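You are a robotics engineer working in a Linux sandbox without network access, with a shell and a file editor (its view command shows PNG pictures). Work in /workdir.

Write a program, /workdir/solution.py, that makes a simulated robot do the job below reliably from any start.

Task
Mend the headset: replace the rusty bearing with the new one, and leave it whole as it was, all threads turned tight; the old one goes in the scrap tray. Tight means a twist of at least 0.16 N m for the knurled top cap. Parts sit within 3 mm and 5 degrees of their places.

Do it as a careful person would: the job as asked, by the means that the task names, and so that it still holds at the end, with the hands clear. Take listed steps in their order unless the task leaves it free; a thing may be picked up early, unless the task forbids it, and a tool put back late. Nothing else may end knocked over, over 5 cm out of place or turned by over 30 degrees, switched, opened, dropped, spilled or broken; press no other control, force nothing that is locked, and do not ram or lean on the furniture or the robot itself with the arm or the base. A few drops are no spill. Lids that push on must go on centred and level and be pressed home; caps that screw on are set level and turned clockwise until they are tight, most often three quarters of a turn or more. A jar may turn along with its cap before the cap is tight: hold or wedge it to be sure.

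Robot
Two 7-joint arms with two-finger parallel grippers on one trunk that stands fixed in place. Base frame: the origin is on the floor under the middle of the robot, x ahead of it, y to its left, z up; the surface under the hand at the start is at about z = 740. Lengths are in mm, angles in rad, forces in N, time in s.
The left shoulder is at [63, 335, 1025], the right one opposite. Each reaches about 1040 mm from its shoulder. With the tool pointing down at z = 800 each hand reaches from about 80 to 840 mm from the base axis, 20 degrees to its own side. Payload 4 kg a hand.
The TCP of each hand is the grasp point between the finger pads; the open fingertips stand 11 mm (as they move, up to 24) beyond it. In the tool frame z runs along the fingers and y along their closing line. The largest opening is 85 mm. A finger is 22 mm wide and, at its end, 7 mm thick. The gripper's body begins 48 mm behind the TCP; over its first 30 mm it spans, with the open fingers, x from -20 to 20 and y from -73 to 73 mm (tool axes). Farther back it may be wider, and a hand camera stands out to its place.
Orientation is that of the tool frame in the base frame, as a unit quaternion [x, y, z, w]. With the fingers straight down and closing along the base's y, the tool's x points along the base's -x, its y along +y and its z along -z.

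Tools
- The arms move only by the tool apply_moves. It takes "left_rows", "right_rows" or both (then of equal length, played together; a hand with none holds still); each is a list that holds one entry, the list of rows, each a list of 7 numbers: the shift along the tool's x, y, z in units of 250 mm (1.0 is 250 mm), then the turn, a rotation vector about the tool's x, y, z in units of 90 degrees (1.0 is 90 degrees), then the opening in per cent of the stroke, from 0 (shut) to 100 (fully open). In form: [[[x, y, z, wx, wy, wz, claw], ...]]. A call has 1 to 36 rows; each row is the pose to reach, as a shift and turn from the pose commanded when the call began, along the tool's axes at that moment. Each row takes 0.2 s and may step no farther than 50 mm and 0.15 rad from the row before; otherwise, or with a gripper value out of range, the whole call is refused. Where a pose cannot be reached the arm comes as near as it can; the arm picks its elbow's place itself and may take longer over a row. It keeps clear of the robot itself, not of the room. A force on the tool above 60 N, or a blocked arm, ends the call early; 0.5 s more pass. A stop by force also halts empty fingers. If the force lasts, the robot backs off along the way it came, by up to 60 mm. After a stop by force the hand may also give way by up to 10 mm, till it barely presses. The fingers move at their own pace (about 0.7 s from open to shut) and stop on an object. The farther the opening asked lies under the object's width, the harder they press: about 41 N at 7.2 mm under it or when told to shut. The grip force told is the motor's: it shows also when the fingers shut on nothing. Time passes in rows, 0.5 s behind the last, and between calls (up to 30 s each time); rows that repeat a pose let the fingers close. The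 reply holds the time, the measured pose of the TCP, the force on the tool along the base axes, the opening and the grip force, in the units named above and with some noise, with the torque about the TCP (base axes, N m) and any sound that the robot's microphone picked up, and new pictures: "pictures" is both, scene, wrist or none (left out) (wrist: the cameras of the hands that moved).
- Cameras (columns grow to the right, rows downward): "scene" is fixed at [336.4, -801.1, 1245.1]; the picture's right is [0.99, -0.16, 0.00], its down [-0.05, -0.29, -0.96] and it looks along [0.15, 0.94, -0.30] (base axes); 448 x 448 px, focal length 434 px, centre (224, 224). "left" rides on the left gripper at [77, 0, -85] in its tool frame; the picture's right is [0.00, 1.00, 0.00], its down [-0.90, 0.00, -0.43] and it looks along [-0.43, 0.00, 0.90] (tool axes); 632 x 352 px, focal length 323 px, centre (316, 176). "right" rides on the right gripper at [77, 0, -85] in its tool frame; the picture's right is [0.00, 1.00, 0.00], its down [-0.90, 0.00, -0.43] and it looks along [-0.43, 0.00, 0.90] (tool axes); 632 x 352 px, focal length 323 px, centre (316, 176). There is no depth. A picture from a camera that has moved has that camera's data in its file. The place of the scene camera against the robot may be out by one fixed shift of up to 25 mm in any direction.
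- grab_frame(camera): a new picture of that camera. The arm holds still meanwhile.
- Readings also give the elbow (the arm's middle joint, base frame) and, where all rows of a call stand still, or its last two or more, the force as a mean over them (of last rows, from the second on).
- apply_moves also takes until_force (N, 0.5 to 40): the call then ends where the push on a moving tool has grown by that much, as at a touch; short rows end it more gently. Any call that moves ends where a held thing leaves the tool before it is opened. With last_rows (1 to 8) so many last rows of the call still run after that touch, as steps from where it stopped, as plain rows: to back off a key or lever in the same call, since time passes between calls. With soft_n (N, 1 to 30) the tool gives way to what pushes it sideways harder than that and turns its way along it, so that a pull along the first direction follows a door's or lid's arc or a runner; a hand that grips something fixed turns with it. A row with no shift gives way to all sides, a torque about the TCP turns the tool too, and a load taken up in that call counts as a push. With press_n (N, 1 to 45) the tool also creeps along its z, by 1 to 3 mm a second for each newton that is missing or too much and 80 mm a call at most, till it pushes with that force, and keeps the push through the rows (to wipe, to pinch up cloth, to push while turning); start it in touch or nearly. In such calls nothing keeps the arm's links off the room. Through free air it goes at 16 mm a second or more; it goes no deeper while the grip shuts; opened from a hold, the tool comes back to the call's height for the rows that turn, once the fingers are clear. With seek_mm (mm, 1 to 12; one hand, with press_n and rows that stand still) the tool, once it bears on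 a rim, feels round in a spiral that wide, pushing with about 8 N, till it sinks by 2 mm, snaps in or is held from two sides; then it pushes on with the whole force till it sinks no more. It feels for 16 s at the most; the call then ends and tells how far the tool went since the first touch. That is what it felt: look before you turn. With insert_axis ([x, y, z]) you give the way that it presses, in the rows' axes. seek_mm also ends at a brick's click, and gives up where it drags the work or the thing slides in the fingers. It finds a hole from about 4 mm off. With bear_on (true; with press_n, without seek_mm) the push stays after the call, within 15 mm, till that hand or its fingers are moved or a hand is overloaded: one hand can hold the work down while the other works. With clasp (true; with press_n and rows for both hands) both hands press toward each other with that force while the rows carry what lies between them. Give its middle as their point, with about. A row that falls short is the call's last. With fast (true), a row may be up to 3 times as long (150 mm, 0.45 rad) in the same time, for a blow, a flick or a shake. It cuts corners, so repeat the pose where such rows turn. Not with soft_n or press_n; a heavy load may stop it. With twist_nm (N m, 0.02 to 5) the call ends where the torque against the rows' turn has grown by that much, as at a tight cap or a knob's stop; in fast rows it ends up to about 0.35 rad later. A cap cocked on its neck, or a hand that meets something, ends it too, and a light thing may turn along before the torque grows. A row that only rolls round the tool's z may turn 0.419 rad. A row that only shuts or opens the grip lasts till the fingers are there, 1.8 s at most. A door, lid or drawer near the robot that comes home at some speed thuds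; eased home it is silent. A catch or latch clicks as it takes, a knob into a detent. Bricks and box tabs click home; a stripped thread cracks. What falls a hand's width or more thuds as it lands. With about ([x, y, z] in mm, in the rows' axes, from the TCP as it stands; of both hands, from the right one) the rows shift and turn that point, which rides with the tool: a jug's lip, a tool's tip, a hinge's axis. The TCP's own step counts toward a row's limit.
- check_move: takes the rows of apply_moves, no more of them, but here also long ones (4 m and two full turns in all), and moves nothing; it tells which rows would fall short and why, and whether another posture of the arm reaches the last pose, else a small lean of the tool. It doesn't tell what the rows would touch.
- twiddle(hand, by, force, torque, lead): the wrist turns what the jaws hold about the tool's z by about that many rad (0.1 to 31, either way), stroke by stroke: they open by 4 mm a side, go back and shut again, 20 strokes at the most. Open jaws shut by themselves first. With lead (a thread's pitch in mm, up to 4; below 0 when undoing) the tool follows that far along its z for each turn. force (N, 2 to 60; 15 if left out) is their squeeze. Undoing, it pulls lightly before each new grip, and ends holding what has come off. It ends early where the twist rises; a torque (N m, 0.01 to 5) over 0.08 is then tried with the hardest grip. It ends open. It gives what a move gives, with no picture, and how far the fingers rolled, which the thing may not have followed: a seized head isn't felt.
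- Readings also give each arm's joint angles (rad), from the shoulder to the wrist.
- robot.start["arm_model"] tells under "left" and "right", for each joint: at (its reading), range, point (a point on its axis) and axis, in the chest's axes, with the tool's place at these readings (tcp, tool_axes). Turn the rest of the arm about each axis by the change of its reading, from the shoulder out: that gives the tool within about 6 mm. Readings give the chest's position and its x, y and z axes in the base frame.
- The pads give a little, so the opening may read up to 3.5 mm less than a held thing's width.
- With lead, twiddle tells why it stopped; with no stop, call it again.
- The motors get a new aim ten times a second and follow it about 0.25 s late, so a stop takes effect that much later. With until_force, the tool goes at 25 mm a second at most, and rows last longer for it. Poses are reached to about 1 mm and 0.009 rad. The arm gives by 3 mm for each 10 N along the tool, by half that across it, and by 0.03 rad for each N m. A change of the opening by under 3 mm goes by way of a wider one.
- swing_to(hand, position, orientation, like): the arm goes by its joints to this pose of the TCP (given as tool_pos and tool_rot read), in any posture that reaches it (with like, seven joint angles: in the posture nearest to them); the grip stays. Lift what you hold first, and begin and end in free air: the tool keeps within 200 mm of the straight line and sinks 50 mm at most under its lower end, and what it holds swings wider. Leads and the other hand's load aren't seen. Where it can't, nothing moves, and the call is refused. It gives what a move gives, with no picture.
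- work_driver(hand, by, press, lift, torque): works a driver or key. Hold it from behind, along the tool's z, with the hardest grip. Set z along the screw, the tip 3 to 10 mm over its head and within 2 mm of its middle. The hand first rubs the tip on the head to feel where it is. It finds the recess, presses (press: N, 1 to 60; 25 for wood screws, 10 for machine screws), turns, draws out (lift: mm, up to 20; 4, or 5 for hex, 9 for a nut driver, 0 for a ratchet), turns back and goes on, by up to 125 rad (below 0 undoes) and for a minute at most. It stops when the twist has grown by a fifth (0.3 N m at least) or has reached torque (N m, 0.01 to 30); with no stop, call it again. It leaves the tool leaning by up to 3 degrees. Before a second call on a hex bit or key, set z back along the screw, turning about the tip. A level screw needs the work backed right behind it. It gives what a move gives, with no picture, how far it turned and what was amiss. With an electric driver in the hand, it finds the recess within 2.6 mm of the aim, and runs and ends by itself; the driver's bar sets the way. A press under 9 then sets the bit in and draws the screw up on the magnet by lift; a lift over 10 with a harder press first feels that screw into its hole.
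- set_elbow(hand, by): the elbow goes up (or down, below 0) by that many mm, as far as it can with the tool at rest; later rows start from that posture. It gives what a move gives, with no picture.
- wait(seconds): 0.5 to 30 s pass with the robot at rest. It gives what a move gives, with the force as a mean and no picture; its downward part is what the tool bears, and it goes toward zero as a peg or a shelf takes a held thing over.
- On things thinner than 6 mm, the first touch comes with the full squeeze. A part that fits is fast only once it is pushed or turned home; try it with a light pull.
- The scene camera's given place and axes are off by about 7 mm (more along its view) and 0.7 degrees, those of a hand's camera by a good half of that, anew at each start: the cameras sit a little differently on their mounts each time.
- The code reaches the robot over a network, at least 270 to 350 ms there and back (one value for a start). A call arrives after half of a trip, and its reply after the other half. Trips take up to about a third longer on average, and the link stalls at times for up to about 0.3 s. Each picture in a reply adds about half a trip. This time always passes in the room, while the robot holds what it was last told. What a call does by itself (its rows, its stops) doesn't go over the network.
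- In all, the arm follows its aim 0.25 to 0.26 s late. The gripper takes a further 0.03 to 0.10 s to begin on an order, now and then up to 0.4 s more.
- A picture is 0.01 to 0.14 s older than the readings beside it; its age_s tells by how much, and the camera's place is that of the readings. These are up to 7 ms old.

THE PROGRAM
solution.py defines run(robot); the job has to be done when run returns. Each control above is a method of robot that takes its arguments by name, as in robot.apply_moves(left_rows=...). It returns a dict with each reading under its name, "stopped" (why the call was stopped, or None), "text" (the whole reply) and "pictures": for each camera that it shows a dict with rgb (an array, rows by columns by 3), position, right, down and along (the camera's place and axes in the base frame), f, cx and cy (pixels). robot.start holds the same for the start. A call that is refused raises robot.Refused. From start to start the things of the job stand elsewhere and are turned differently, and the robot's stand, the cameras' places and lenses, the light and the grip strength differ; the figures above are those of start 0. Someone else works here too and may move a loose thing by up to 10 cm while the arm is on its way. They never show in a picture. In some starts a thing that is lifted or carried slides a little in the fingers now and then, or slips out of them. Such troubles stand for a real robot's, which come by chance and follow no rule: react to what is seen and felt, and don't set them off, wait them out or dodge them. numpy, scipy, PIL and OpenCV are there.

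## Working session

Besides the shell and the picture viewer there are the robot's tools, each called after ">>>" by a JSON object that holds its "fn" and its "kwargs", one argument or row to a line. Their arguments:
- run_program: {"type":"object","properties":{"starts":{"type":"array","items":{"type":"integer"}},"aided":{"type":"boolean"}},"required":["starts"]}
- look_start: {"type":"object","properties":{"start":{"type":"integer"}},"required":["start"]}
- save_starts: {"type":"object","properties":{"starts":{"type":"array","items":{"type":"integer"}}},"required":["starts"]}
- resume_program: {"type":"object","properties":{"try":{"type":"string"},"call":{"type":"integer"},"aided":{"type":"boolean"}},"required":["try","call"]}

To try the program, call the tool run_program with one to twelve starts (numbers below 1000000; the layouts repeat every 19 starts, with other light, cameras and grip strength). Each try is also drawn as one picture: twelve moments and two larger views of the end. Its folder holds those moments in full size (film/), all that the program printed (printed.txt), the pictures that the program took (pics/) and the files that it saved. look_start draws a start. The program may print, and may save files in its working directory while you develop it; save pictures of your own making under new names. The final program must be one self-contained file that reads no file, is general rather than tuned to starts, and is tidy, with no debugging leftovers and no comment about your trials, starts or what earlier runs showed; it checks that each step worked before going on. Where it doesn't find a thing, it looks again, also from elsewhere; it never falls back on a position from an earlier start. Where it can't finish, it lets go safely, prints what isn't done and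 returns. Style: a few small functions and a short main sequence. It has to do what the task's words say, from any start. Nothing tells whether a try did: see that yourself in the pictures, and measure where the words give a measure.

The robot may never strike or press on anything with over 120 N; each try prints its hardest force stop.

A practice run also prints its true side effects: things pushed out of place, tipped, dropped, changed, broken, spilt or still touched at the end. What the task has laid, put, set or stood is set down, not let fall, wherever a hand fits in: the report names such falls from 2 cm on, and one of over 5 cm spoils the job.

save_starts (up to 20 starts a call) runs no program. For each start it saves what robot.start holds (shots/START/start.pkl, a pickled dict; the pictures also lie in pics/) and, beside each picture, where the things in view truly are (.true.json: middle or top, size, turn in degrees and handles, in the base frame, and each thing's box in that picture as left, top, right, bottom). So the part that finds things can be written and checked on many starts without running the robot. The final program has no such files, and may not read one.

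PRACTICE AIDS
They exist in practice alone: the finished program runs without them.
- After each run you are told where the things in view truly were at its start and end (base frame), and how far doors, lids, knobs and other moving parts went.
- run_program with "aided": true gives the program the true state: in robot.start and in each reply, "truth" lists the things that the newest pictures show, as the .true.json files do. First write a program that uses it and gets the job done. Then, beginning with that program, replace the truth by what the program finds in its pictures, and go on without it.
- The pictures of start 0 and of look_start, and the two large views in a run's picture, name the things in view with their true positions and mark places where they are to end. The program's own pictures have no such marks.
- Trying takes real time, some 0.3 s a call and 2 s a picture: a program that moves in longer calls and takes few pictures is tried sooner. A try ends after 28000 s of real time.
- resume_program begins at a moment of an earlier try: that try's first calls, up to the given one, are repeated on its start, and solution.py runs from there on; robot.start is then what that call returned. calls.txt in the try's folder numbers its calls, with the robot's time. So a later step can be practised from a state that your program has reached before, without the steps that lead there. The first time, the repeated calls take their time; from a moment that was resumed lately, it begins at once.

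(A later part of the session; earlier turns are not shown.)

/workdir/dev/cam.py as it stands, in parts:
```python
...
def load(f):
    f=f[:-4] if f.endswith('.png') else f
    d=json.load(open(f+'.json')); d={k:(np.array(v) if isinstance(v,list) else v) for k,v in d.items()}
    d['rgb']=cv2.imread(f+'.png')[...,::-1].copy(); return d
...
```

```bash
cd /workdir; grep -n "park(clamp)" -A22 runs/040_start146/trace.txt | cut -c1-190 | head -60; echo ......; grep -n "scrap(rusty" -A14 runs/040_start143/trace.txt | cut -c1-190 | head -30; echo ......; grep -n "park(top cap" -A10 runs/040_start144/trace.txt | cut -c1-190 | head -16; for d in runs/040_*; do echo $d $(grep -A3 "> is_tight" $d/trace.txt | grep twist | cut -c1-170); done
```

```text
91: > park(clamp)
92-  > set_down(clamp,[449.4, -299.4],0)
93-   #51 t267.9    [450.8, -300.6, 35.7] [-89.5, -0.2] F 0.9  op 38.1 j1 -0.084   
94-   #52 t269.2   until_f=3 [451.0, -300.6, 34.3] [-89.5, -0.2] F 1.6  op 37.4 j1 -0.082 row 3 : TOUCH  
95-    #53 t270.5    [451.1, -300.5, 34.5] [-89.5, -0.2] F 0.5  op 37.4 j1 -0.084   PIC19
96-     held [-0.8, -1.3, 29.8] tilt -6.50
97-  < set_down = False
98- < park = False
99: > park(clamp)
100-  > set_down(clamp,[449.4, -299.4],0)
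101-   #54 t273.0    [447.6, -301.8, 47.0] [-89.9, 6.7] F 0.8  op 37.4 j1 -0.272   
102-   #55 t275.3   until_f=3 [451.5, -302.4, 30.2] [-89.3, 6.7] F 0.4  op 37.4 j1 -0.26 row 7 : TOUCH  
103-   #56 t276.9    [451.5, -302.4, 30.2] [-89.3, 6.7] F 1.0  op 50.8 j1 -0.262   
104-   #57 t278.3    [450.0, -299.3, 80.1] [-89.5, 6.7] F 0.6  op 50.8 j1 -0.295   PIC20
105-   < confirm = True
106-     pose [449.9, -299.5, 0.0, 0.0, 0.0] flipped False TRUE None
107-  < set_down = True
108- < park = True
109-> bring(orange spacer,park)
110- > feel_top(orange spacer)
111-  #58 t284.0    [601.2, -89.1, 322.7] [-19.8, 0.0] F 0.6  op 32.7 j1 0.253   PIC21
112-  #59 t287.9   until_f=5 [599.9, -90.2, 278.9] [-19.9, -0.2] F 0.5  op 32.7 j1 0.213 row 14 : TOUCH  
113- < feel_top = 255.88
114- > take_off(orange spacer,255.88)
115-  > straddle(orange spacer,246.40)
116-   #60 t289.3    [600.4, -90.2, 280.0] [-19.9, -0.2] F 0.7  op 50.1 j1 0.222   
117-   #61 t290.4    [599.5, -89.6, 280.9] [-19.9, -0.2] F 0.4  op 50.1 j1 0.223   
118-   #62 t291.8   until_f=8 [598.3, -88.8, 269.3] [-20.4, -0.2] F 0.3  op 50.1 j1 0.216   
119-   #63 t293.1    [599.6, -88.4, 268.9] [-20.4, -0.0] F 0.5  op 50.1 j1 0.218   
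120-   #64 t294.3    [598.7, -89.9, 269.2] [-19.9, 0.5] F 0.7  op 50.1 j1 0.213   
121-   #65 t295.5    [599.8, -88.7, 268.9] [-19.9, 0.4] F 0.8  op 50.1 j1 0.215   
......
217: > scrap(rusty bearing)
218-  > set_down(rusty bearing,[326.1, 333.6],4)
219-   #113 t431.5    [356.1, 10.2, 122.6] [-20.2, 0.1] F 1.3  op 30.1 j1 0.424 row 11 : the held thing left the tool  
220-  < set_down = False
221-  > find_tray()
222-   #114 t434.0    [288.2, 247.4, 173.0] [-20.1, 0.0] F 0.9  op 30.1 j1 0.963   PIC37
223-   > look_for(scrap tray,spot_tray)
224-   < look_for = [332.6, 352.0]
225- < scrap = False
226- > feel_top(rusty bearing)
227-  #115 t438.4    [499.4, 12.0, 320.6] [-20.0, 0.0] F 0.6  op 32.5 j1 0.386   PIC38
228-  #116 t444.0   until_f=5 [501.4, 9.8, 242.4] [-20.1, -0.1] F 1.9  op 32.5 j1 0.34 row 23 : TOUCH  
229- < feel_top = 219.28
230- #117 t445.9    [501.2, 9.9, 242.4] [-20.1, -0.1] F 1.0  op 54.4 j1 0.34   
231- #118 t447.6    [500.8, 10.3, 319.8] [-20.0, -0.1] F 1.0  op 54.4 j1 0.382   
--
251: > scrap(rusty bearing)
252-  > set_down(rusty bearing,[325.3, 333.4],4)
253-   #129 t470.8    [326.9, 333.7, 39.6] [-20.3, 0.0] F 0.6  op 41.0 j1 1.105   
254-   #130 t473.0   until_f=3 [325.7, 332.7, 26.5] [-19.8, 0.0] F 0.4  op 41.0 j1 1.1 row 7 : TOUCH  
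255-   #131 t474.7    [325.7, 332.9, 26.6] [-19.8, 0.0] F 0.7  op 51.6 j1 1.1   
256-   #132 t476.1    [325.7, 334.4, 76.3] [-19.8, 0.0] F 1.0  op 51.6 j1 1.121   PIC42
257-   < confirm = True
258-     pose [324.4, 333.4, 4.0, 0.0, 0.0] flipped False TRUE None
259-  < set_down = True
260-  > find_tray()
261-   #133 t478.3    [286.3, 247.4, 171.7] [-19.8, 0.0] F 1.1  op 51.6 j1 0.977   PIC43
262-   > look_for(scrap tray,spot_tray)
263-   < look_for = [332.0, 352.0]
264- < scrap = True
......
69: > park(top cap)
70-  > set_down(top cap,[396.2, -170.8],14)
71-   #41 t247.6    [396.7, -170.8, 60.9] [-19.9, 0.6] F 0.6  op 25.7 j1 0.042 row 20 : the held thing left the tool  PIC17
72-  < set_down = False
73- < park = False
74- > feel_top(top cap)
75-  #42 t252.0    [501.6, -41.4, 323.4] [-20.0, 0.1] F 1.7  op 32.6 j1 0.269   PIC18
76-  #43 t254.6   until_f=5 [501.2, -39.2, 300.9] [-20.1, 0.1] F 1.1  op 32.6 j1 0.262 row 8 : TOUCH  
77- < feel_top = 277.68
78- #44 t256.2    [501.1, -39.0, 301.0] [-20.0, 0.1] F 0.6  op 49.7 j1 0.262   
79- #45 t257.3    [501.2, -39.6, 319.0] [-20.0, 0.1] F 0.4  op 49.7 j1 0.271   
--
125: > park(top cap)
126-  > set_down(top cap,[396.2, -170.8],14)
127-   #74 t329.8    [396.3, -172.9, 58.8] [-19.9, -0.1] F 1.1  op 35.5 j1 -0.021   PIC24
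128-     held [0.9, -0.9, 20.0] tilt 0.00
runs/040_start132 #256 t842.7 twist_n=0.2 [600.0, -89.2, 303.8] [-22.3, 0.2] F 2.5 Tz -0.21 op 35.9 j1 0.246 row 2 : the torque grew by the amount asked
runs/040_start133 #313 t917.7 twist_n=0.2 [601.9, -89.6, 303.5] [-22.7, 0.1] F 0.8 Tz -0.27 op 36.4 j1 0.255 row 2 : the torque grew by the amount asked
runs/040_start134 #283 t891.4 twist_n=0.2 [551.7, -139.9, 303.5] [-20.6, 0.1] F 1.3 Tz -0.16 op 35.6 j1 0.056 row 2 : the torque grew by the amount asked
runs/040_start135 #281 t891.8 twist_n=0.2 [550.5, -89.3, 303.4] [-22.1, 0.2] F 1.2 Tz -0.2 op 36.0 j1 0.18 row 2 : the torque grew by the amount asked
runs/040_start137 #339 t963.4 twist_n=0.2 [600.9, -39.6, 302.8] [-21.0, 0.1] F 0.6 Tz -0.23 op 36.2 j1 0.382 row 2 : the torque grew by the amount asked
runs/040_start139 #302 t924.0 twist_n=0.2 [502.5, -40.3, 303.6] [-21.9, -0.2] F 1.2 Tz -0.22 op 35.8 j1 0.265 row 2 : the torque grew by the amount asked
runs/040_start141 #274 t873.4 twist_n=0.2 [500.1, -39.4, 302.7] [-21.7, -0.2] F 1.1 Tz -0.18 op 35.9 j1 0.269 row 2 : the torque grew by the amount asked
runs/040_start142 #267 t844.3 twist_n=0.2 [501.6, -39.8, 302.6] [-21.5, -0.2] F 1.5 Tz -0.27 op 36.0 j1 0.265 row 2 : the torque grew by the amount asked
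runs/040_start143 #300 t929.7 twist_n=0.2 [500.3, 10.5, 302.5] [-20.9, 0.0] F 1.0 Tz -0.23 op 35.9 j1 0.4 row 2 : the torque grew by the amount asked
runs/040_start144 #318 t963.3 twist_n=0.2 [501.4, -39.5, 302.3] [-20.7, 0.0] F 0.8 Tz -0.2 op 36.3 j1 0.264 row 2 : the torque grew by the amount asked
runs/040_start145 #282 t891.8 twist_n=0.2 [650.4, -89.2, 303.3] [-22.5, -0.0] F 1.2 Tz -0.21 op 36.0 j1 0.368 row 2 : the torque grew by the amount asked
runs/040_start146 #297 t892.8 twist_n=0.2 [599.4, -89.1, 302.5] [-21.2, -0.2] F 0.9 Tz -0.3 op 35.9 j1 0.244 row 2 : the torque grew by the amount asked
```

View /workdir/runs/040_start144/film.png

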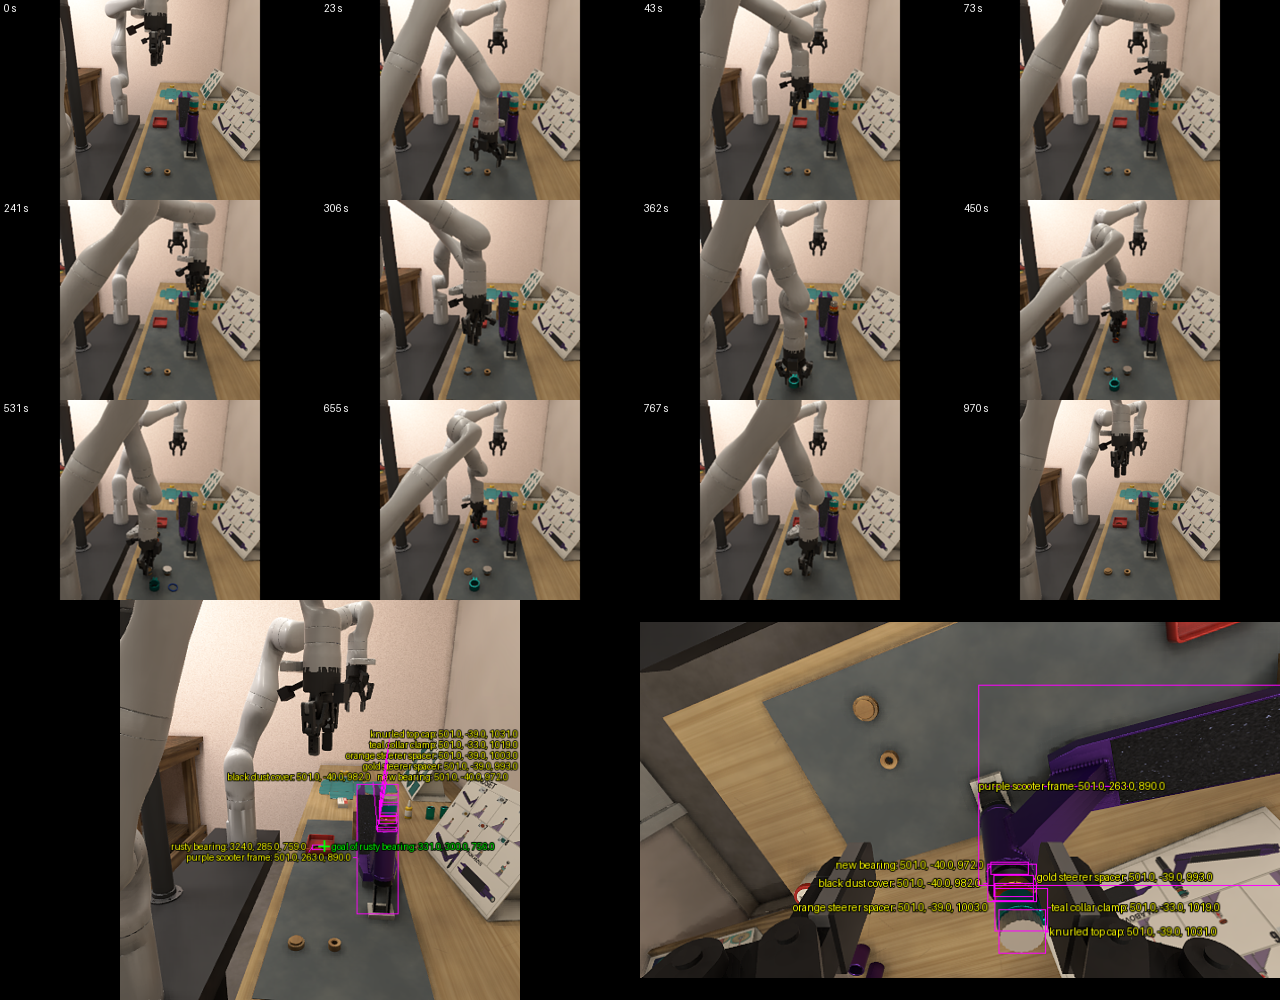

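```bash
cd /workdir; cp dev/main.py solution.py; python3 -m py_compile solution.py; grep -n "open(\|pickle\|truth\|print(" solution.py; wc -l solution.py
```

```text
522:            print('Looking again for the new bearing.')
1093:            print(f'Stopped, as {trouble}. Not done:', ', '.join(name for name, *_ in steps[done:]))
1095 solution.py
```

>>> {"fn": "run_program", "kwargs": {
  "starts": [147,149,150,151,152,153,154,155,156,157,158,167]
}}

```text
start 147: the program ran to its end; ended at 88 s after 54 calls; force stops 0; side effects: none; picture: runs/041_start147/film.png
truly, at the start (base frame, mm): new bearing middle [416.0, -170.0, 765.0], turned -90.0 degrees; black dust cover middle [601.0, -40.0, 982.0], turned -90.0 degrees; gold steerer spacer middle [601.0, -40.0, 993.0], turned -90.0 degrees; orange steerer spacer middle [601.0, -40.0, 1003.0], turned -90.0 degrees; teal collar clamp middle [601.0, -33.0, 1019.0], turned -90.0 degrees; knurled top cap middle [601.0, -40.0, 1031.0], turned -90.0 degrees; rusty bearing middle [601.0, -40.0, 972.0], turned -90.0 degrees; scrap tray top [431.0, 300.0, 756.0], turned 90.0 degrees; purple scooter frame middle [601.0, 263.0, 890.0], turned -90.0 degrees
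truly, at the end (base frame, mm): new bearing middle [416.0, -170.0, 765.0], turned -90.0 degrees; black dust cover middle [601.0, -40.0, 982.0], turned -90.0 degrees; gold steerer spacer middle [601.0, -40.0, 993.0], turned -90.0 degrees; orange steerer spacer middle [601.0, -40.0, 1003.0], turned -90.0 degrees; teal collar clamp middle [601.0, -34.0, 1019.0], turned -90.0 degrees; knurled top cap middle [601.0, -40.0, 1031.0], turned -90.0 degrees; rusty bearing middle [601.0, -40.0, 972.0], turned -90.0 degrees; scrap tray top [431.0, 300.0, 756.0], turned 90.0 degrees; purple scooter frame middle [601.0, 263.0, 890.0], turned -90.0 degrees; headset kit board middle [516.0, 130.0, 800.0], turned -90.0 degrees; scrap tray middle [431.0, 300.0, 764.0], turned -90.0 degrees
Stopped, as the top cap is not to be seen. Not done: find the kit, take off the top cap, take off the clamp, take off the orange spacer, take off the gold spacer, take off the dust cover, take off the compression ring, find the tray, scrap the rusty bearing, put on the new bearing, put on the compression ring, put on the dust cover, put on the gold spacer, put on the orange spacer, put on the clamp, square the clamp, put on the top cap, tighten the top cap

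start 149: the program ran to its end; ended at 865 s after 283 calls; force stops 0; side effects: none; picture: runs/041_start149/film.png
truly, at the start (base frame, mm): new bearing middle [316.0, -120.0, 765.0], turned -90.0 degrees; black dust cover middle [501.0, 10.0, 982.0], turned -90.0 degrees; gold steerer spacer middle [501.0, 10.0, 993.0], turned -90.0 degrees; orange steerer spacer middle [501.0, 10.0, 1003.0], turned -90.0 degrees; teal collar clamp middle [501.0, 17.0, 1019.0], turned -90.0 degrees; knurled top cap middle [501.0, 10.0, 1031.0], turned -90.0 degrees; rusty bearing middle [501.0, 10.0, 972.0], turned -90.0 degrees; scrap tray top [331.0, 350.0, 756.0], turned 90.0 degrees; purple scooter frame middle [501.0, 313.0, 890.0], turned -90.0 degrees
truly, at the end (base frame, mm): new bearing middle [501.0, 10.0, 972.0], turned -88.0 degrees; black dust cover middle [501.0, 11.0, 982.0], turned -90.0 degrees; gold steerer spacer middle [501.0, 11.0, 993.0], turned -89.0 degrees; orange steerer spacer middle [501.0, 10.0, 1003.0], turned -89.0 degrees; teal collar clamp middle [501.0, 16.0, 1019.0], turned -89.0 degrees; knurled top cap middle [501.0, 10.0, 1031.0], turned -89.0 degrees; rusty bearing middle [327.0, 334.0, 759.0], turned -90.0 degrees; scrap tray top [331.0, 350.0, 756.0], turned 90.0 degrees; purple scooter frame middle [501.0, 313.0, 890.0], turned -90.0 degrees

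start 150: the program ran to its end; ended at 891 s after 281 calls; force stops 0; side effects: none; picture: runs/041_start150/film.png
truly, at the start (base frame, mm): new bearing middle [466.0, -220.0, 765.0], turned -90.0 degrees; black dust cover middle [651.0, -90.0, 982.0], turned -90.0 degrees; gold steerer spacer middle [651.0, -90.0, 993.0], turned -90.0 degrees; orange steerer spacer middle [651.0, -90.0, 1003.0], turned -90.0 degrees; teal collar clamp middle [651.0, -83.0, 1019.0], turned -90.0 degrees; knurled top cap middle [651.0, -90.0, 1031.0], turned -90.0 degrees; rusty bearing middle [651.0, -90.0, 972.0], turned -90.0 degrees; scrap tray top [481.0, 250.0, 756.0], turned 90.0 degrees
truly, at the end (base frame, mm): new bearing middle [651.0, -90.0, 972.0], turned -88.0 degrees; black dust cover middle [651.0, -90.0, 982.0], turned -89.0 degrees; gold steerer spacer middle [651.0, -90.0, 993.0], turned -89.0 degrees; orange steerer spacer middle [651.0, -90.0, 1003.0], turned -89.0 degrees; teal collar clamp middle [651.0, -84.0, 1019.0], turned -91.0 degrees; knurled top cap middle [651.0, -90.0, 1031.0], turned -89.0 degrees; rusty bearing middle [471.0, 237.0, 759.0], turned -88.0 degrees; scrap tray top [481.0, 250.0, 756.0], turned 90.0 degrees; purple scooter frame middle [651.0, 213.0, 890.0], turned -90.0 degrees

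start 151: the program ran to its end; ended at 872 s after 282 calls; force stops 0; side effects: none; picture: runs/041_start151/film.png
truly, at the start (base frame, mm): new bearing middle [416.0, -220.0, 765.0], turned -90.0 degrees; black dust cover middle [601.0, -90.0, 982.0], turned -90.0 degrees; gold steerer spacer middle [601.0, -90.0, 993.0], turned -90.0 degrees; orange steerer spacer middle [601.0, -90.0, 1003.0], turned -90.0 degrees; teal collar clamp middle [601.0, -83.0, 1019.0], turned -90.0 degrees; knurled top cap middle [601.0, -90.0, 1031.0], turned -90.0 degrees; rusty bearing middle [601.0, -90.0, 972.0], turned -90.0 degrees; scrap tray top [431.0, 250.0, 756.0], turned 90.0 degrees; purple scooter frame middle [601.0, 213.0, 890.0], turned -90.0 degrees; scrap tray middle [431.0, 250.0, 764.0], turned -90.0 degrees
truly, at the end (base frame, mm): new bearing middle [601.0, -90.0, 972.0], turned -87.0 degrees; black dust cover middle [601.0, -90.0, 982.0], turned -87.0 degrees; gold steerer spacer middle [601.0, -90.0, 993.0], turned -87.0 degrees; orange steerer spacer middle [601.0, -90.0, 1003.0], turned -86.0 degrees; teal collar clamp middle [601.0, -83.0, 1019.0], turned -89.0 degrees; knurled top cap middle [601.0, -90.0, 1031.0], turned -87.0 degrees; rusty bearing middle [425.0, 237.0, 759.0], turned -90.0 degrees; scrap tray top [431.0, 250.0, 756.0], turned 90.0 degrees; purple scooter frame middle [601.0, 213.0, 890.0], turned -90.0 degrees

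start 152: the program ran to its end; ended at 958 s after 311 calls; force stops 0; side effects: none; picture: runs/041_start152/film.png
truly, at the start (base frame, mm): new bearing middle [416.0, -220.0, 765.0], turned -90.0 degrees; black dust cover middle [601.0, -89.0, 982.0], turned -90.0 degrees; gold steerer spacer middle [601.0, -89.0, 993.0], turned -90.0 degrees; orange steerer spacer middle [601.0, -89.0, 1003.0], turned -90.0 degrees; teal collar clamp middle [601.0, -83.0, 1019.0], turned -90.0 degrees; knurled top cap middle [601.0, -89.0, 1031.0], turned -90.0 degrees; rusty bearing middle [601.0, -89.0, 972.0], turned -90.0 degrees; scrap tray top [431.0, 250.0, 756.0], turned 90.0 degrees; purple scooter frame middle [601.0, 213.0, 890.0], turned -90.0 degrees; scrap tray middle [431.0, 250.0, 764.0], turned -90.0 degrees
truly, at the end (base frame, mm): new bearing middle [601.0, -89.0, 972.0], turned -89.0 degrees; black dust cover middle [601.0, -89.0, 982.0], turned -86.0 degrees; gold steerer spacer middle [601.0, -89.0, 993.0], turned -89.0 degrees; orange steerer spacer middle [601.0, -89.0, 1003.0], turned -89.0 degrees; teal collar clamp middle [601.0, -83.0, 1019.0], turned -89.0 degrees; knurled top cap middle [601.0, -89.0, 1031.0], turned -88.0 degrees; rusty bearing middle [423.0, 234.0, 759.0], turned -90.0 degrees; scrap tray top [431.0, 250.0, 756.0], turned 90.0 degrees; purple scooter frame middle [601.0, 213.0, 890.0], turned -90.0 degrees

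start 153: the program ran to its end; ended at 907 s after 295 calls; force stops 0; side effects: none; picture: runs/041_start153/film.png
truly, at the start (base frame, mm): new bearing middle [366.0, -270.0, 765.0], turned -90.0 degrees; black dust cover middle [551.0, -140.0, 982.0], turned -90.0 degrees; gold steerer spacer middle [551.0, -140.0, 993.0], turned -90.0 degrees; orange steerer spacer middle [551.0, -140.0, 1003.0], turned -90.0 degrees; teal collar clamp middle [551.0, -133.0, 1019.0], turned -90.0 degrees; knurled top cap middle [551.0, -140.0, 1031.0], turned -90.0 degrees; rusty bearing middle [551.0, -140.0, 972.0], turned -90.0 degrees; scrap tray top [381.0, 200.0, 756.0], turned 90.0 degrees; purple scooter frame middle [551.0, 163.0, 890.0], turned -90.0 degrees; scrap tray middle [381.0, 200.0, 764.0], turned -90.0 degrees; headset kit board middle [466.0, 30.0, 800.0], turned -90.0 degrees
truly, at the end (base frame, mm): new bearing middle [550.0, -140.0, 972.0], turned -88.0 degrees; black dust cover middle [551.0, -140.0, 982.0], turned -90.0 degrees; gold steerer spacer middle [551.0, -139.0, 993.0], turned -80.0 degrees; orange steerer spacer middle [550.0, -140.0, 1003.0], turned -89.0 degrees; teal collar clamp middle [551.0, -134.0, 1019.0], turned -90.0 degrees; knurled top cap middle [551.0, -140.0, 1031.0], turned -94.0 degrees; rusty bearing middle [372.0, 185.0, 759.0], turned 27.0 degrees; scrap tray top [381.0, 200.0, 756.0], turned 90.0 degrees; purple scooter frame middle [551.0, 163.0, 890.0], turned -90.0 degrees

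start 154: the program ran to its end; ended at 859 s after 277 calls; force stops 0; side effects: none; picture: runs/041_start154/film.png
truly, at the start (base frame, mm): new bearing middle [366.0, -220.0, 765.0], turned -90.0 degrees; black dust cover middle [551.0, -89.0, 982.0], turned -90.0 degrees; gold steerer spacer middle [551.0, -89.0, 993.0], turned -90.0 degrees; orange steerer spacer middle [551.0, -89.0, 1003.0], turned -90.0 degrees; teal collar clamp middle [551.0, -83.0, 1019.0], turned -90.0 degrees; knurled top cap middle [551.0, -89.0, 1031.0], turned -90.0 degrees; rusty bearing middle [551.0, -89.0, 972.0], turned -90.0 degrees; scrap tray top [381.0, 250.0, 756.0], turned 90.0 degrees; purple scooter frame middle [551.0, 213.0, 890.0], turned -90.0 degrees; scrap tray middle [381.0, 250.0, 764.0], turned -90.0 degrees; headset kit board middle [466.0, 80.0, 800.0], turned -90.0 degrees
truly, at the end (base frame, mm): new bearing middle [551.0, -90.0, 972.0], turned -87.0 degrees; black dust cover middle [551.0, -89.0, 982.0], turned -91.0 degrees; gold steerer spacer middle [551.0, -89.0, 993.0], turned -91.0 degrees; orange steerer spacer middle [551.0, -89.0, 1003.0], turned -91.0 degrees; teal collar clamp middle [551.0, -83.0, 1019.0], turned -91.0 degrees; knurled top cap middle [551.0, -89.0, 1031.0], turned -103.0 degrees; rusty bearing middle [372.0, 234.0, 759.0], turned -90.0 degrees; scrap tray top [381.0, 250.0, 756.0], turned 90.0 degrees; purple scooter frame middle [551.0, 213.0, 890.0], turned -90.0 degrees

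start 155: the program ran to its end; ended at 1015 s after 329 calls; force stops 0; side effects: none; picture: runs/041_start155/film.png
truly, at the start (base frame, mm): new bearing middle [466.0, -220.0, 765.0], turned -90.0 degrees; black dust cover middle [651.0, -89.0, 982.0], turned -90.0 degrees; gold steerer spacer middle [651.0, -89.0, 993.0], turned -90.0 degrees; orange steerer spacer middle [651.0, -89.0, 1003.0], turned -90.0 degrees; teal collar clamp middle [651.0, -83.0, 1019.0], turned -90.0 degrees; knurled top cap middle [651.0, -89.0, 1031.0], turned -90.0 degrees; rusty bearing middle [651.0, -89.0, 972.0], turned -90.0 degrees; scrap tray top [481.0, 250.0, 756.0], turned 90.0 degrees; purple scooter frame middle [651.0, 213.0, 890.0], turned -90.0 degrees
truly, at the end (base frame, mm): new bearing middle [652.0, -90.0, 972.0], turned -88.0 degrees; black dust cover middle [651.0, -89.0, 982.0], turned -88.0 degrees; gold steerer spacer middle [651.0, -90.0, 993.0], turned -81.0 degrees; orange steerer spacer middle [651.0, -89.0, 1003.0], turned -89.0 degrees; teal collar clamp middle [651.0, -83.0, 1019.0], turned -91.0 degrees; knurled top cap middle [651.0, -89.0, 1031.0], turned -88.0 degrees; rusty bearing middle [472.0, 238.0, 759.0], turned -87.0 degrees; scrap tray top [481.0, 250.0, 756.0], turned 90.0 degrees; purple scooter frame middle [651.0, 213.0, 890.0], turned -90.0 degrees

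start 156: the program ran to its end; ended at 868 s after 280 calls; force stops 0; side effects: none; picture: runs/041_start156/film.png
truly, at the start (base frame, mm): new bearing middle [416.0, -170.0, 765.0], turned -90.0 degrees; black dust cover middle [601.0, -40.0, 982.0], turned -90.0 degrees; gold steerer spacer middle [601.0, -40.0, 993.0], turned -90.0 degrees; orange steerer spacer middle [601.0, -40.0, 1003.0], turned -90.0 degrees; teal collar clamp middle [601.0, -33.0, 1019.0], turned -90.0 degrees; knurled top cap middle [601.0, -40.0, 1031.0], turned -90.0 degrees; rusty bearing middle [601.0, -40.0, 972.0], turned -90.0 degrees; scrap tray top [431.0, 300.0, 756.0], turned 90.0 degrees; purple scooter frame middle [601.0, 263.0, 890.0], turned -90.0 degrees
truly, at the end (base frame, mm): new bearing middle [600.0, -40.0, 972.0], turned -88.0 degrees; black dust cover middle [601.0, -39.0, 982.0], turned -88.0 degrees; gold steerer spacer middle [601.0, -39.0, 993.0], turned -87.0 degrees; orange steerer spacer middle [601.0, -39.0, 1003.0], turned -90.0 degrees; teal collar clamp middle [601.0, -34.0, 1019.0], turned -91.0 degrees; knurled top cap middle [601.0, -40.0, 1031.0], turned -92.0 degrees; rusty bearing middle [424.0, 285.0, 759.0], turned -90.0 degrees; scrap tray top [431.0, 300.0, 756.0], turned 90.0 degrees; purple scooter frame middle [601.0, 263.0, 890.0], turned -90.0 degrees

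start 157: the program ran to its end; ended at 858 s after 266 calls; force stops 0; side effects: none; picture: runs/041_start157/film.png
truly, at the start (base frame, mm): new bearing middle [466.0, -270.0, 765.0], turned -90.0 degrees; black dust cover middle [651.0, -140.0, 982.0], turned -90.0 degrees; gold steerer spacer middle [651.0, -140.0, 993.0], turned -90.0 degrees; orange steerer spacer middle [651.0, -140.0, 1003.0], turned -90.0 degrees; teal collar clamp middle [651.0, -133.0, 1019.0], turned -90.0 degrees; knurled top cap middle [651.0, -140.0, 1031.0], turned -90.0 degrees; rusty bearing middle [651.0, -140.0, 972.0], turned -90.0 degrees; scrap tray top [481.0, 200.0, 756.0], turned 90.0 degrees; purple scooter frame middle [651.0, 163.0, 890.0], turned -90.0 degrees; scrap tray middle [481.0, 200.0, 764.0], turned -90.0 degrees
truly, at the end (base frame, mm): new bearing middle [651.0, -140.0, 972.0], turned -88.0 degrees; black dust cover middle [651.0, -139.0, 982.0], turned -91.0 degrees; gold steerer spacer middle [651.0, -139.0, 993.0], turned -88.0 degrees; orange steerer spacer middle [651.0, -139.0, 1003.0], turned -89.0 degrees; teal collar clamp middle [651.0, -134.0, 1019.0], turned -89.0 degrees; knurled top cap middle [651.0, -140.0, 1031.0], turned -89.0 degrees; rusty bearing middle [471.0, 186.0, 759.0], turned -89.0 degrees; scrap tray top [481.0, 200.0, 756.0], turned 90.0 degrees; purple scooter frame middle [651.0, 163.0, 890.0], turned -90.0 degrees

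start 158: the program ran to its end; ended at 907 s after 285 calls; force stops 0; side effects: none; picture: runs/041_start158/film.png
truly, at the start (base frame, mm): new bearing middle [316.0, -170.0, 765.0], turned -90.0 degrees; black dust cover middle [501.0, -40.0, 982.0], turned -90.0 degrees; gold steerer spacer middle [501.0, -40.0, 993.0], turned -90.0 degrees; orange steerer spacer middle [501.0, -40.0, 1003.0], turned -90.0 degrees; teal collar clamp middle [501.0, -33.0, 1019.0], turned -90.0 degrees; knurled top cap middle [501.0, -40.0, 1031.0], turned -90.0 degrees; rusty bearing middle [501.0, -40.0, 972.0], turned -90.0 degrees; scrap tray top [331.0, 300.0, 756.0], turned 90.0 degrees; purple scooter frame middle [501.0, 263.0, 890.0], turned -90.0 degrees; headset kit board middle [416.0, 130.0, 800.0], turned -90.0 degrees; scrap tray middle [331.0, 300.0, 764.0], turned -90.0 degrees
truly, at the end (base frame, mm): new bearing middle [502.0, -39.0, 972.0], turned -86.0 degrees; black dust cover middle [501.0, -39.0, 982.0], turned -82.0 degrees; gold steerer spacer middle [501.0, -39.0, 993.0], turned -86.0 degrees; orange steerer spacer middle [501.0, -40.0, 1003.0], turned -87.0 degrees; teal collar clamp middle [502.0, -33.0, 1019.0], turned -90.0 degrees; knurled top cap middle [501.0, -40.0, 1031.0], turned -87.0 degrees; rusty bearing middle [326.0, 285.0, 759.0], turned -109.0 degrees; scrap tray top [331.0, 300.0, 756.0], turned 90.0 degrees; purple scooter frame middle [501.0, 263.0, 890.0], turned -90.0 degrees

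start 167: the program ran to its end; ended at 1231 s after 336 calls; force stops 0; side effects: none; picture: runs/041_start167/film.png
truly, at the start (base frame, mm): new bearing middle [366.0, -320.0, 765.0], turned -90.0 degrees; black dust cover middle [551.0, -190.0, 982.0], turned -90.0 degrees; gold steerer spacer middle [551.0, -190.0, 993.0], turned -90.0 degrees; orange steerer spacer middle [551.0, -190.0, 1003.0], turned -90.0 degrees; teal collar clamp middle [551.0, -183.0, 1019.0], turned -90.0 degrees; knurled top cap middle [551.0, -190.0, 1031.0], turned -90.0 degrees; rusty bearing middle [551.0, -190.0, 972.0], turned -90.0 degrees; scrap tray top [381.0, 150.0, 756.0], turned 90.0 degrees; purple scooter frame middle [551.0, 113.0, 890.0], turned -90.0 degrees; headset kit board middle [466.0, -20.0, 800.0], turned -90.0 degrees; scrap tray middle [381.0, 150.0, 764.0], turned -90.0 degrees
truly, at the end (base frame, mm): new bearing middle [584.0, -148.0, 755.0], turned -14.0 degrees; blue compression ring middle [472.0, -393.0, 754.0], turned -88.0 degrees; black dust cover middle [374.0, -3.0, 763.0], turned -89.0 degrees; gold steerer spacer middle [372.0, -3.0, 757.0], turned -89.0 degrees; orange steerer spacer middle [372.0, -68.0, 757.0], turned -89.0 degrees; teal collar clamp middle [401.0, -393.0, 763.0], turned -90.0 degrees; knurled top cap middle [443.0, -318.0, 766.0], turned -99.0 degrees; rusty bearing middle [372.0, 136.0, 759.0], turned -88.0 degrees; scrap tray top [381.0, 150.0, 756.0], turned 90.0 degrees; purple scooter frame middle [551.0, 113.0, 890.0], turned -90.0 degrees
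Stopped, as the new bearing could not be put in its place. Not done: put on the new bearing, put on the compression ring, put on the dust cover, put on the gold spacer, put on the orange spacer, put on the clamp, square the clamp, put on the top cap, tighten the top cap
```

```bash
cd /workdir; ls runs/041_start147 runs/041_start147/pics; cut -c1-170 runs/041_start147/calls.txt | head -70; cat dev/lg.py
```

```text
runs/041_start147:
calls.txt
film
film.png
pics
printed.txt
solution.py

runs/041_start147/pics:
000_left.json
000_left.png
000_right.json
000_right.png
000_scene.json
000_scene.png
002_right.json
002_right.png
004_right.json
004_right.png
005_right.json
005_right.png
011_right.json
011_right.png
012_right.json
012_right.png
014_right.json
014_right.png
015_right.json
015_right.png
016_right.json
016_right.png
018_right.json
018_right.png
019_right.json
019_right.png
020_right.json
020_right.png
021_right.json
021_right.png
024_right.json
024_right.png
026_right.json
026_right.png
030_right.json
030_right.png
032_right.json
032_right.png
033_right.json
033_right.png
034_right.json
034_right.png
036_right.json
036_right.png
037_right.json
037_right.png
038_right.json
038_right.png
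040_right.json
040_right.png
041_right.json
041_right.png
042_right.json
042_right.png
043_right.json
043_right.png
044_right.json
044_right.png
046_right.json
046_right.png
047_right.json
047_right.png
048_right.json
048_right.png
049_right.json
049_right.png
051_right.json
051_right.png
052_right.json
052_right.png
053_right.json
053_right.png
054_right.json
054_right.png
055_right.json
055_right.png
057_right.json
057_right.png
058_right.json
058_right.png
059_right.json
059_right.png
060_right.json
060_right.png
061_right.json
061_right.png
063_right.json
063_right.png
1 3.7 s apply_moves
2 9.1 s apply_moves
3 10.5 s apply_moves
4 11.8 s apply_moves
5 13.2 s apply_moves
6 14.6 s apply_moves
7 15.6 s apply_moves
8 16.7 s apply_moves
9 19.3 s apply_moves
10 21.1 s apply_moves
11 23.1 s apply_moves
12 25.2 s apply_moves
13 26.9 s apply_moves
14 28.9 s apply_moves
15 30.5 s apply_moves
16 31.9 s apply_moves
17 33.0 s apply_moves
18 34.2 s apply_moves
19 35.4 s apply_moves
20 36.6 s apply_moves
21 37.9 s apply_moves
22 39.5 s apply_moves
23 42.6 s apply_moves
24 44.9 s apply_moves
25 46.3 s apply_moves
26 47.6 s apply_moves
27 50.6 s apply_moves
28 52.0 s apply_moves
29 53.7 s apply_moves
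30 57.9 s apply_moves
31 59.0 s apply_moves
32 60.2 s apply_moves
33 61.4 s apply_moves
34 62.6 s apply_moves
35 63.7 s apply_moves
36 65.3 s apply_moves
37 66.6 s apply_moves
38 67.9 s apply_moves
39 69.1 s apply_moves
40 70.2 s apply_moves
41 71.4 s apply_moves
42 72.5 s apply_moves
43 73.7 s apply_moves
44 74.8 s apply_moves
45 76.0 s apply_moves
46 77.1 s apply_moves
47 78.3 s apply_moves
48 79.4 s apply_moves
49 80.6 s apply_moves
50 81.7 s apply_moves
51 84.0 s apply_moves
52 85.8 s apply_moves
53 86.8 s apply_moves
54 87.8 s apply_moves
import sys,pickle,time; sys.path.insert(0,'/workdir/dev')
from main import *
def find(e,name):
    for t in (e['truth'] if isinstance(e,dict) else e) or []:
        if name in t['name'] and 'centre' in t: return t
import vis
np.set_printoptions(precision=1,suppress=True,linewidth=190)
def load(name):
    M,L=pickle.load(open(f'/workdir/runs/{name}/log.pkl','rb'))
    for e in L: e['M']=M
    return L
def vw(e): return View(e['pic'],e['M']['floor'],e['M']['mount'])
class R: start=pickle.load(open('/workdir/shots/0/start.pkl','rb'))
J=Job(R)
```

View /workdir/runs/041_start147/film.png

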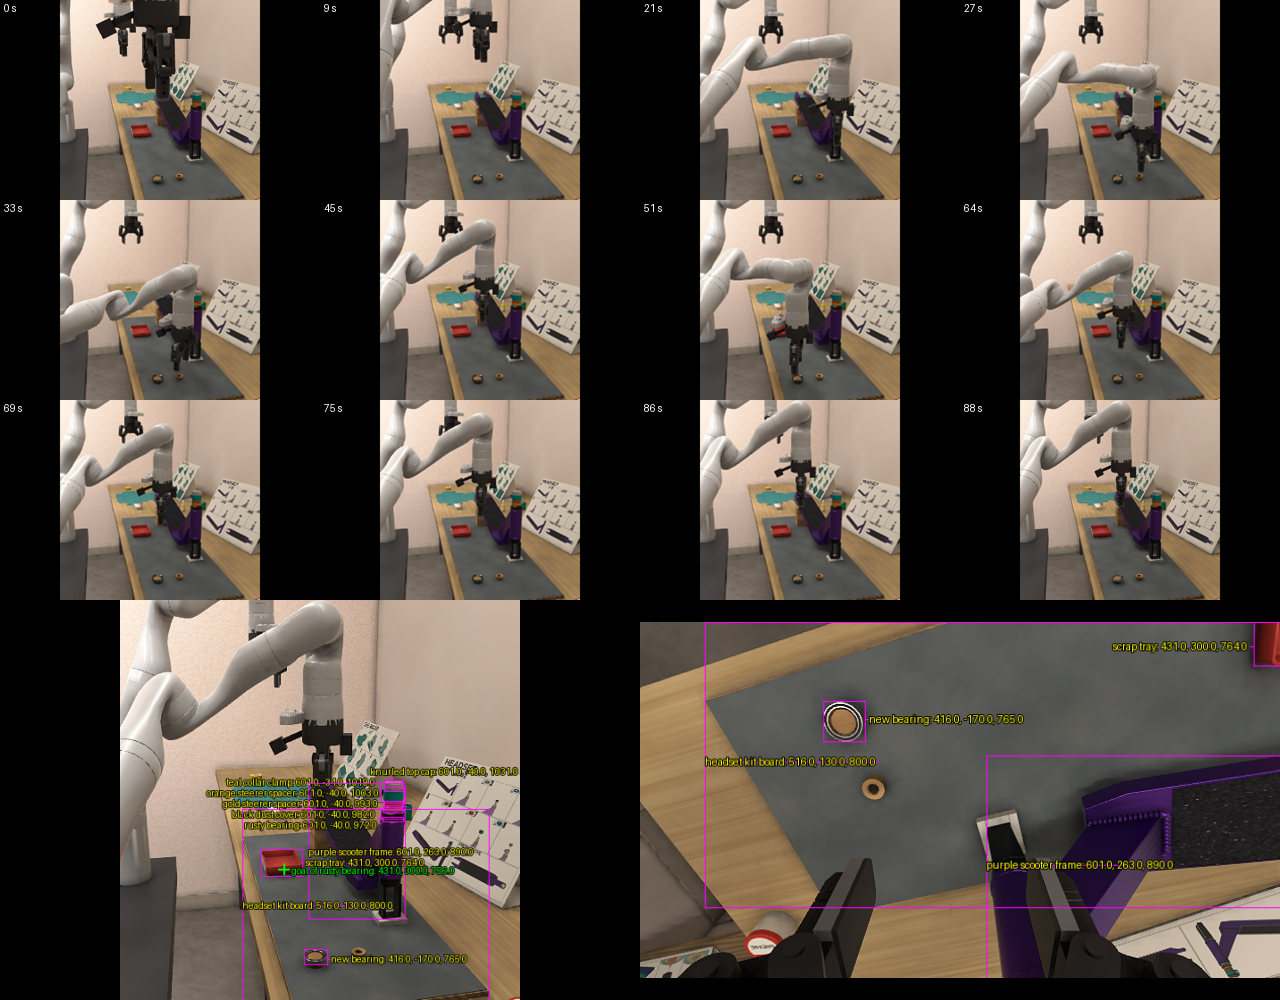

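View /workdir/runs/041_start167/film.png

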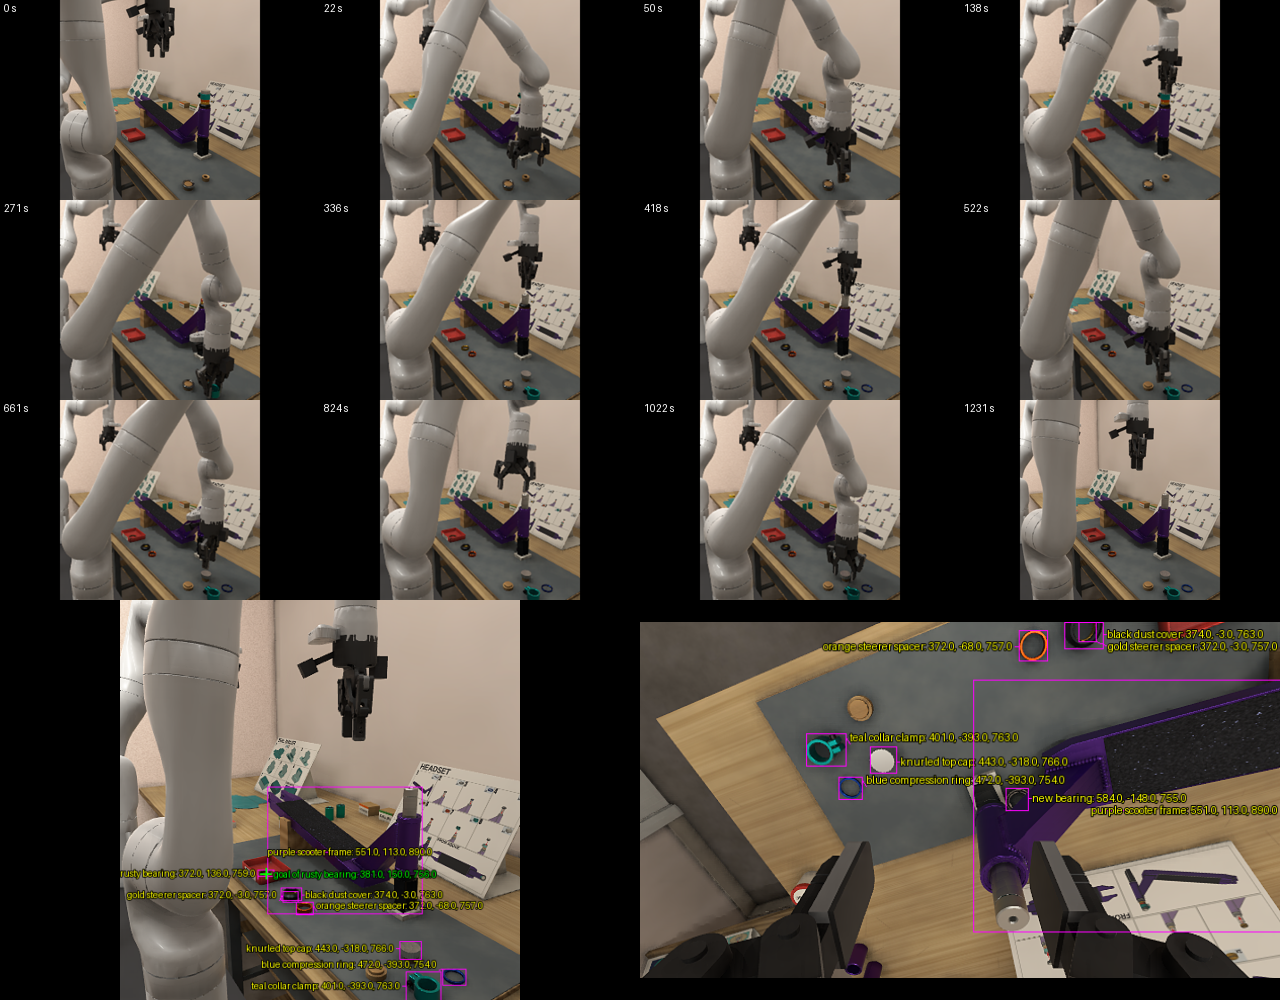

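>>> {"fn": "save_starts", "kwargs": {
  "starts": [147,167]
}}

```text
shots/147: start.pkl, pics/000_scene.true.json, pics/000_right.true.json, pics/000_left.true.json
shots/167: start.pkl, pics/000_scene.true.json, pics/000_right.true.json, pics/000_left.true.json
```

```bash
cd /workdir; cat runs/041_start147/pics/033_right.json; echo; python3 - <<'E'
import json,glob,pickle,numpy as np
for f in sorted(glob.glob('runs/041_start147/pics/*_right.json')):
    j=json.load(open(f)); print(f[-14:-11],np.round(j['position']),np.round(j['right'],2))
E
ls shots | tr '\n' ' '; cat dev/el.py | head -60
```

```text
{"position": [390.5, -39.0, 1048.9], "right": [0.3347, 0.9423, -0.0014], "down": [0.8499, -0.3012, 0.4324], "along": [0.4071, -0.146, -0.9017], "f": 323.3, "cx": 316.0, "cy": 176.0, "age_s": 0.047}
000 [ 248. -559. 1262.] [ 0.  1. -0.]
002 [ 365.  -97. 1266.] [-0.  1. -0.]
004 [ 364.  -96. 1266.] [-0.01  1.    0.  ]
005 [ 362.  -97. 1266.] [-0.  1. -0.]
011 [ 430. -141.  947.] [ 0.34  0.94 -0.  ]
012 [ 475. -163. 1002.] [0.34 0.94 0.  ]
014 [ 368. -181.  963.] [0.34 0.94 0.  ]
015 [ 451. -113.  923.] [ 0.34  0.94 -0.  ]
016 [ 430. -146.  902.] [0.34 0.94 0.  ]
018 [ 442. -126.  900.] [ 0.6  0.8 -0. ]
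019 [ 442. -125.  903.] [ 0.61  0.79 -0.  ]
020 [ 441. -124.  903.] [ 0.61  0.79 -0.  ]
021 [ 442. -125.  903.] [ 0.61  0.79 -0.  ]
024 [ 442. -125.  903.] [ 0.61  0.79 -0.  ]
026 [ 442. -125.  903.] [ 0.61  0.79 -0.  ]
030 [ 392.  -38. 1048.] [ 0.34  0.94 -0.  ]
032 [ 392.  -39. 1049.] [0.33 0.94 0.01]
033 [ 390.  -39. 1049.] [ 0.33  0.94 -0.  ]
034 [ 329. -194.  931.] [0.34 0.94 0.01]
036 [ 328. -197.  938.] [ 0.34  0.94 -0.  ]
037 [ 362. -102.  938.] [ 0.34  0.94 -0.01]
038 [390. -27. 938.] [0.34 0.94 0.  ]
040 [390. -25. 938.] [0.34 0.94 0.  ]
041 [388. -24. 940.] [ 0.33  0.94 -0.01]
042 [388. -23. 940.] [ 0.33  0.94 -0.01]
043 [388. -22. 939.] [ 0.33  0.94 -0.01]
044 [388. -21. 940.] [ 0.33  0.95 -0.01]
046 [ 384.  -26. 1024.] [0.32 0.95 0.01]
047 [ 387.  -25. 1012.] [0.32 0.95 0.01]
048 [ 385.  -26. 1023.] [0.31 0.95 0.01]
049 [ 386.  -28. 1035.] [0.31 0.95 0.01]
051 [ 384.  -29. 1046.] [0.3  0.95 0.01]
052 [ 384.  -29. 1050.] [0.3  0.95 0.01]
053 [ 382.  -31. 1061.] [0.3  0.95 0.01]
054 [ 383.  -32. 1067.] [0.3  0.95 0.01]
055 [ 382.  -33. 1071.] [0.3  0.95 0.01]
057 [ 382.  -34. 1080.] [0.29 0.96 0.01]
058 [ 381.  -36. 1084.] [0.29 0.96 0.01]
059 [ 380.  -37. 1090.] [0.28 0.96 0.01]
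060 [ 380.  -39. 1101.] [0.28 0.96 0.01]
061 [ 379.  -40. 1106.] [0.28 0.96 0.01]
063 [ 378.  -41. 1108.] [0.28 0.96 0.01]
0 1 10 11 12 13 14 147 15 16 167 17 18 2 3 4 5 6 7 8 9 
POSES=[[446, -325, 110, -20, 0], [488, -335, 163, -20, 0], [385, -356, 126, -20, 0], [464, -292, 84, -20, 0], [444, -323, 75, -20, 0], [444, -323, 75, -110, 0], [399, -339, 147, -110, 0], [404, -355, 145, -200, 0], [445, -325, 75, -200, 0], [447, -319, 75, -65, 0], [446, -318, 75, -20, 0], [397, -193, 243, -20, 0], [352, -371, 96, -20, 0], [385, -277, 99, -20, 0], [548, -190, 335, -20, 0], [548, -190, 335, -90, 0], [551, -189, 335, -20, 0], [552, -190, 335, -330, 0], [446, -319, 75, -20, 0], [552, -188, 335, -90, 0], [402, -397, 75, -90, 0], [552, -187, 335, -20, 0], [370, -67, 75, -20, 0], [554, -190, 335, -20, 0], [379, -47, 75, -20, 0], [467, -393, 75, -20, 0], [552, -190, 335, -20, 0], [473, -395, 75, -20, 0], [551, -188, 335, -20, 0], [381, -46, 75, -20, 0]]
def run(robot):
    job = Job(robot); hand = job.hand
    job.stow_helper()
    job.axis=vec(551,-188); job.holder=vec(446,-318)
    def tell(tag):
        r=hand.reply; print(tag, np.round(hand.goal).astype(int).tolist(), np.round(r['right_elbow']).astype(int).tolist(), np.round(r['right_joint angles'],2).tolist(), r['t'])
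    for i,p in enumerate(POSES):
        ok=job.travel(vec(*p))
        if i%3==0 or not ok: tell(f'{i} {ok}')
    ok=job.travel(vec(371,-3,75,-20,0)); tell(f'spot {ok}')
    ok=job.travel(vec(371,137,75,-20,0)); tell(f'tray {ok}')
    print(robot.check_move(right_rows=[[[0,0.2,0,0,0,0,50]]])['text'][:500])
    for by in (300,300):
        r=robot.set_elbow(hand='right',by=by); hand.resync(r,hand.gap); tell('elbow'); print(r['stopped'], [l for l in r['text'].split(chr(10)) if not l.startswith(('left','right','chest'))])
    ok=job.travel(vec(371,137,75,-20,0)); tell(f'tray {ok}')
    for p in [(551,-188,335,-20,0),(401,-398,75,-20,0),(446,-318,75,-20,0),(371,-3,75,-20,0)]:
        ok=job.travel(vec(*p)); tell(f'{ok}')
        r=robot.set_elbow(hand='right',by=300); hand.resync(r,hand.gap); tell('elbow')
```

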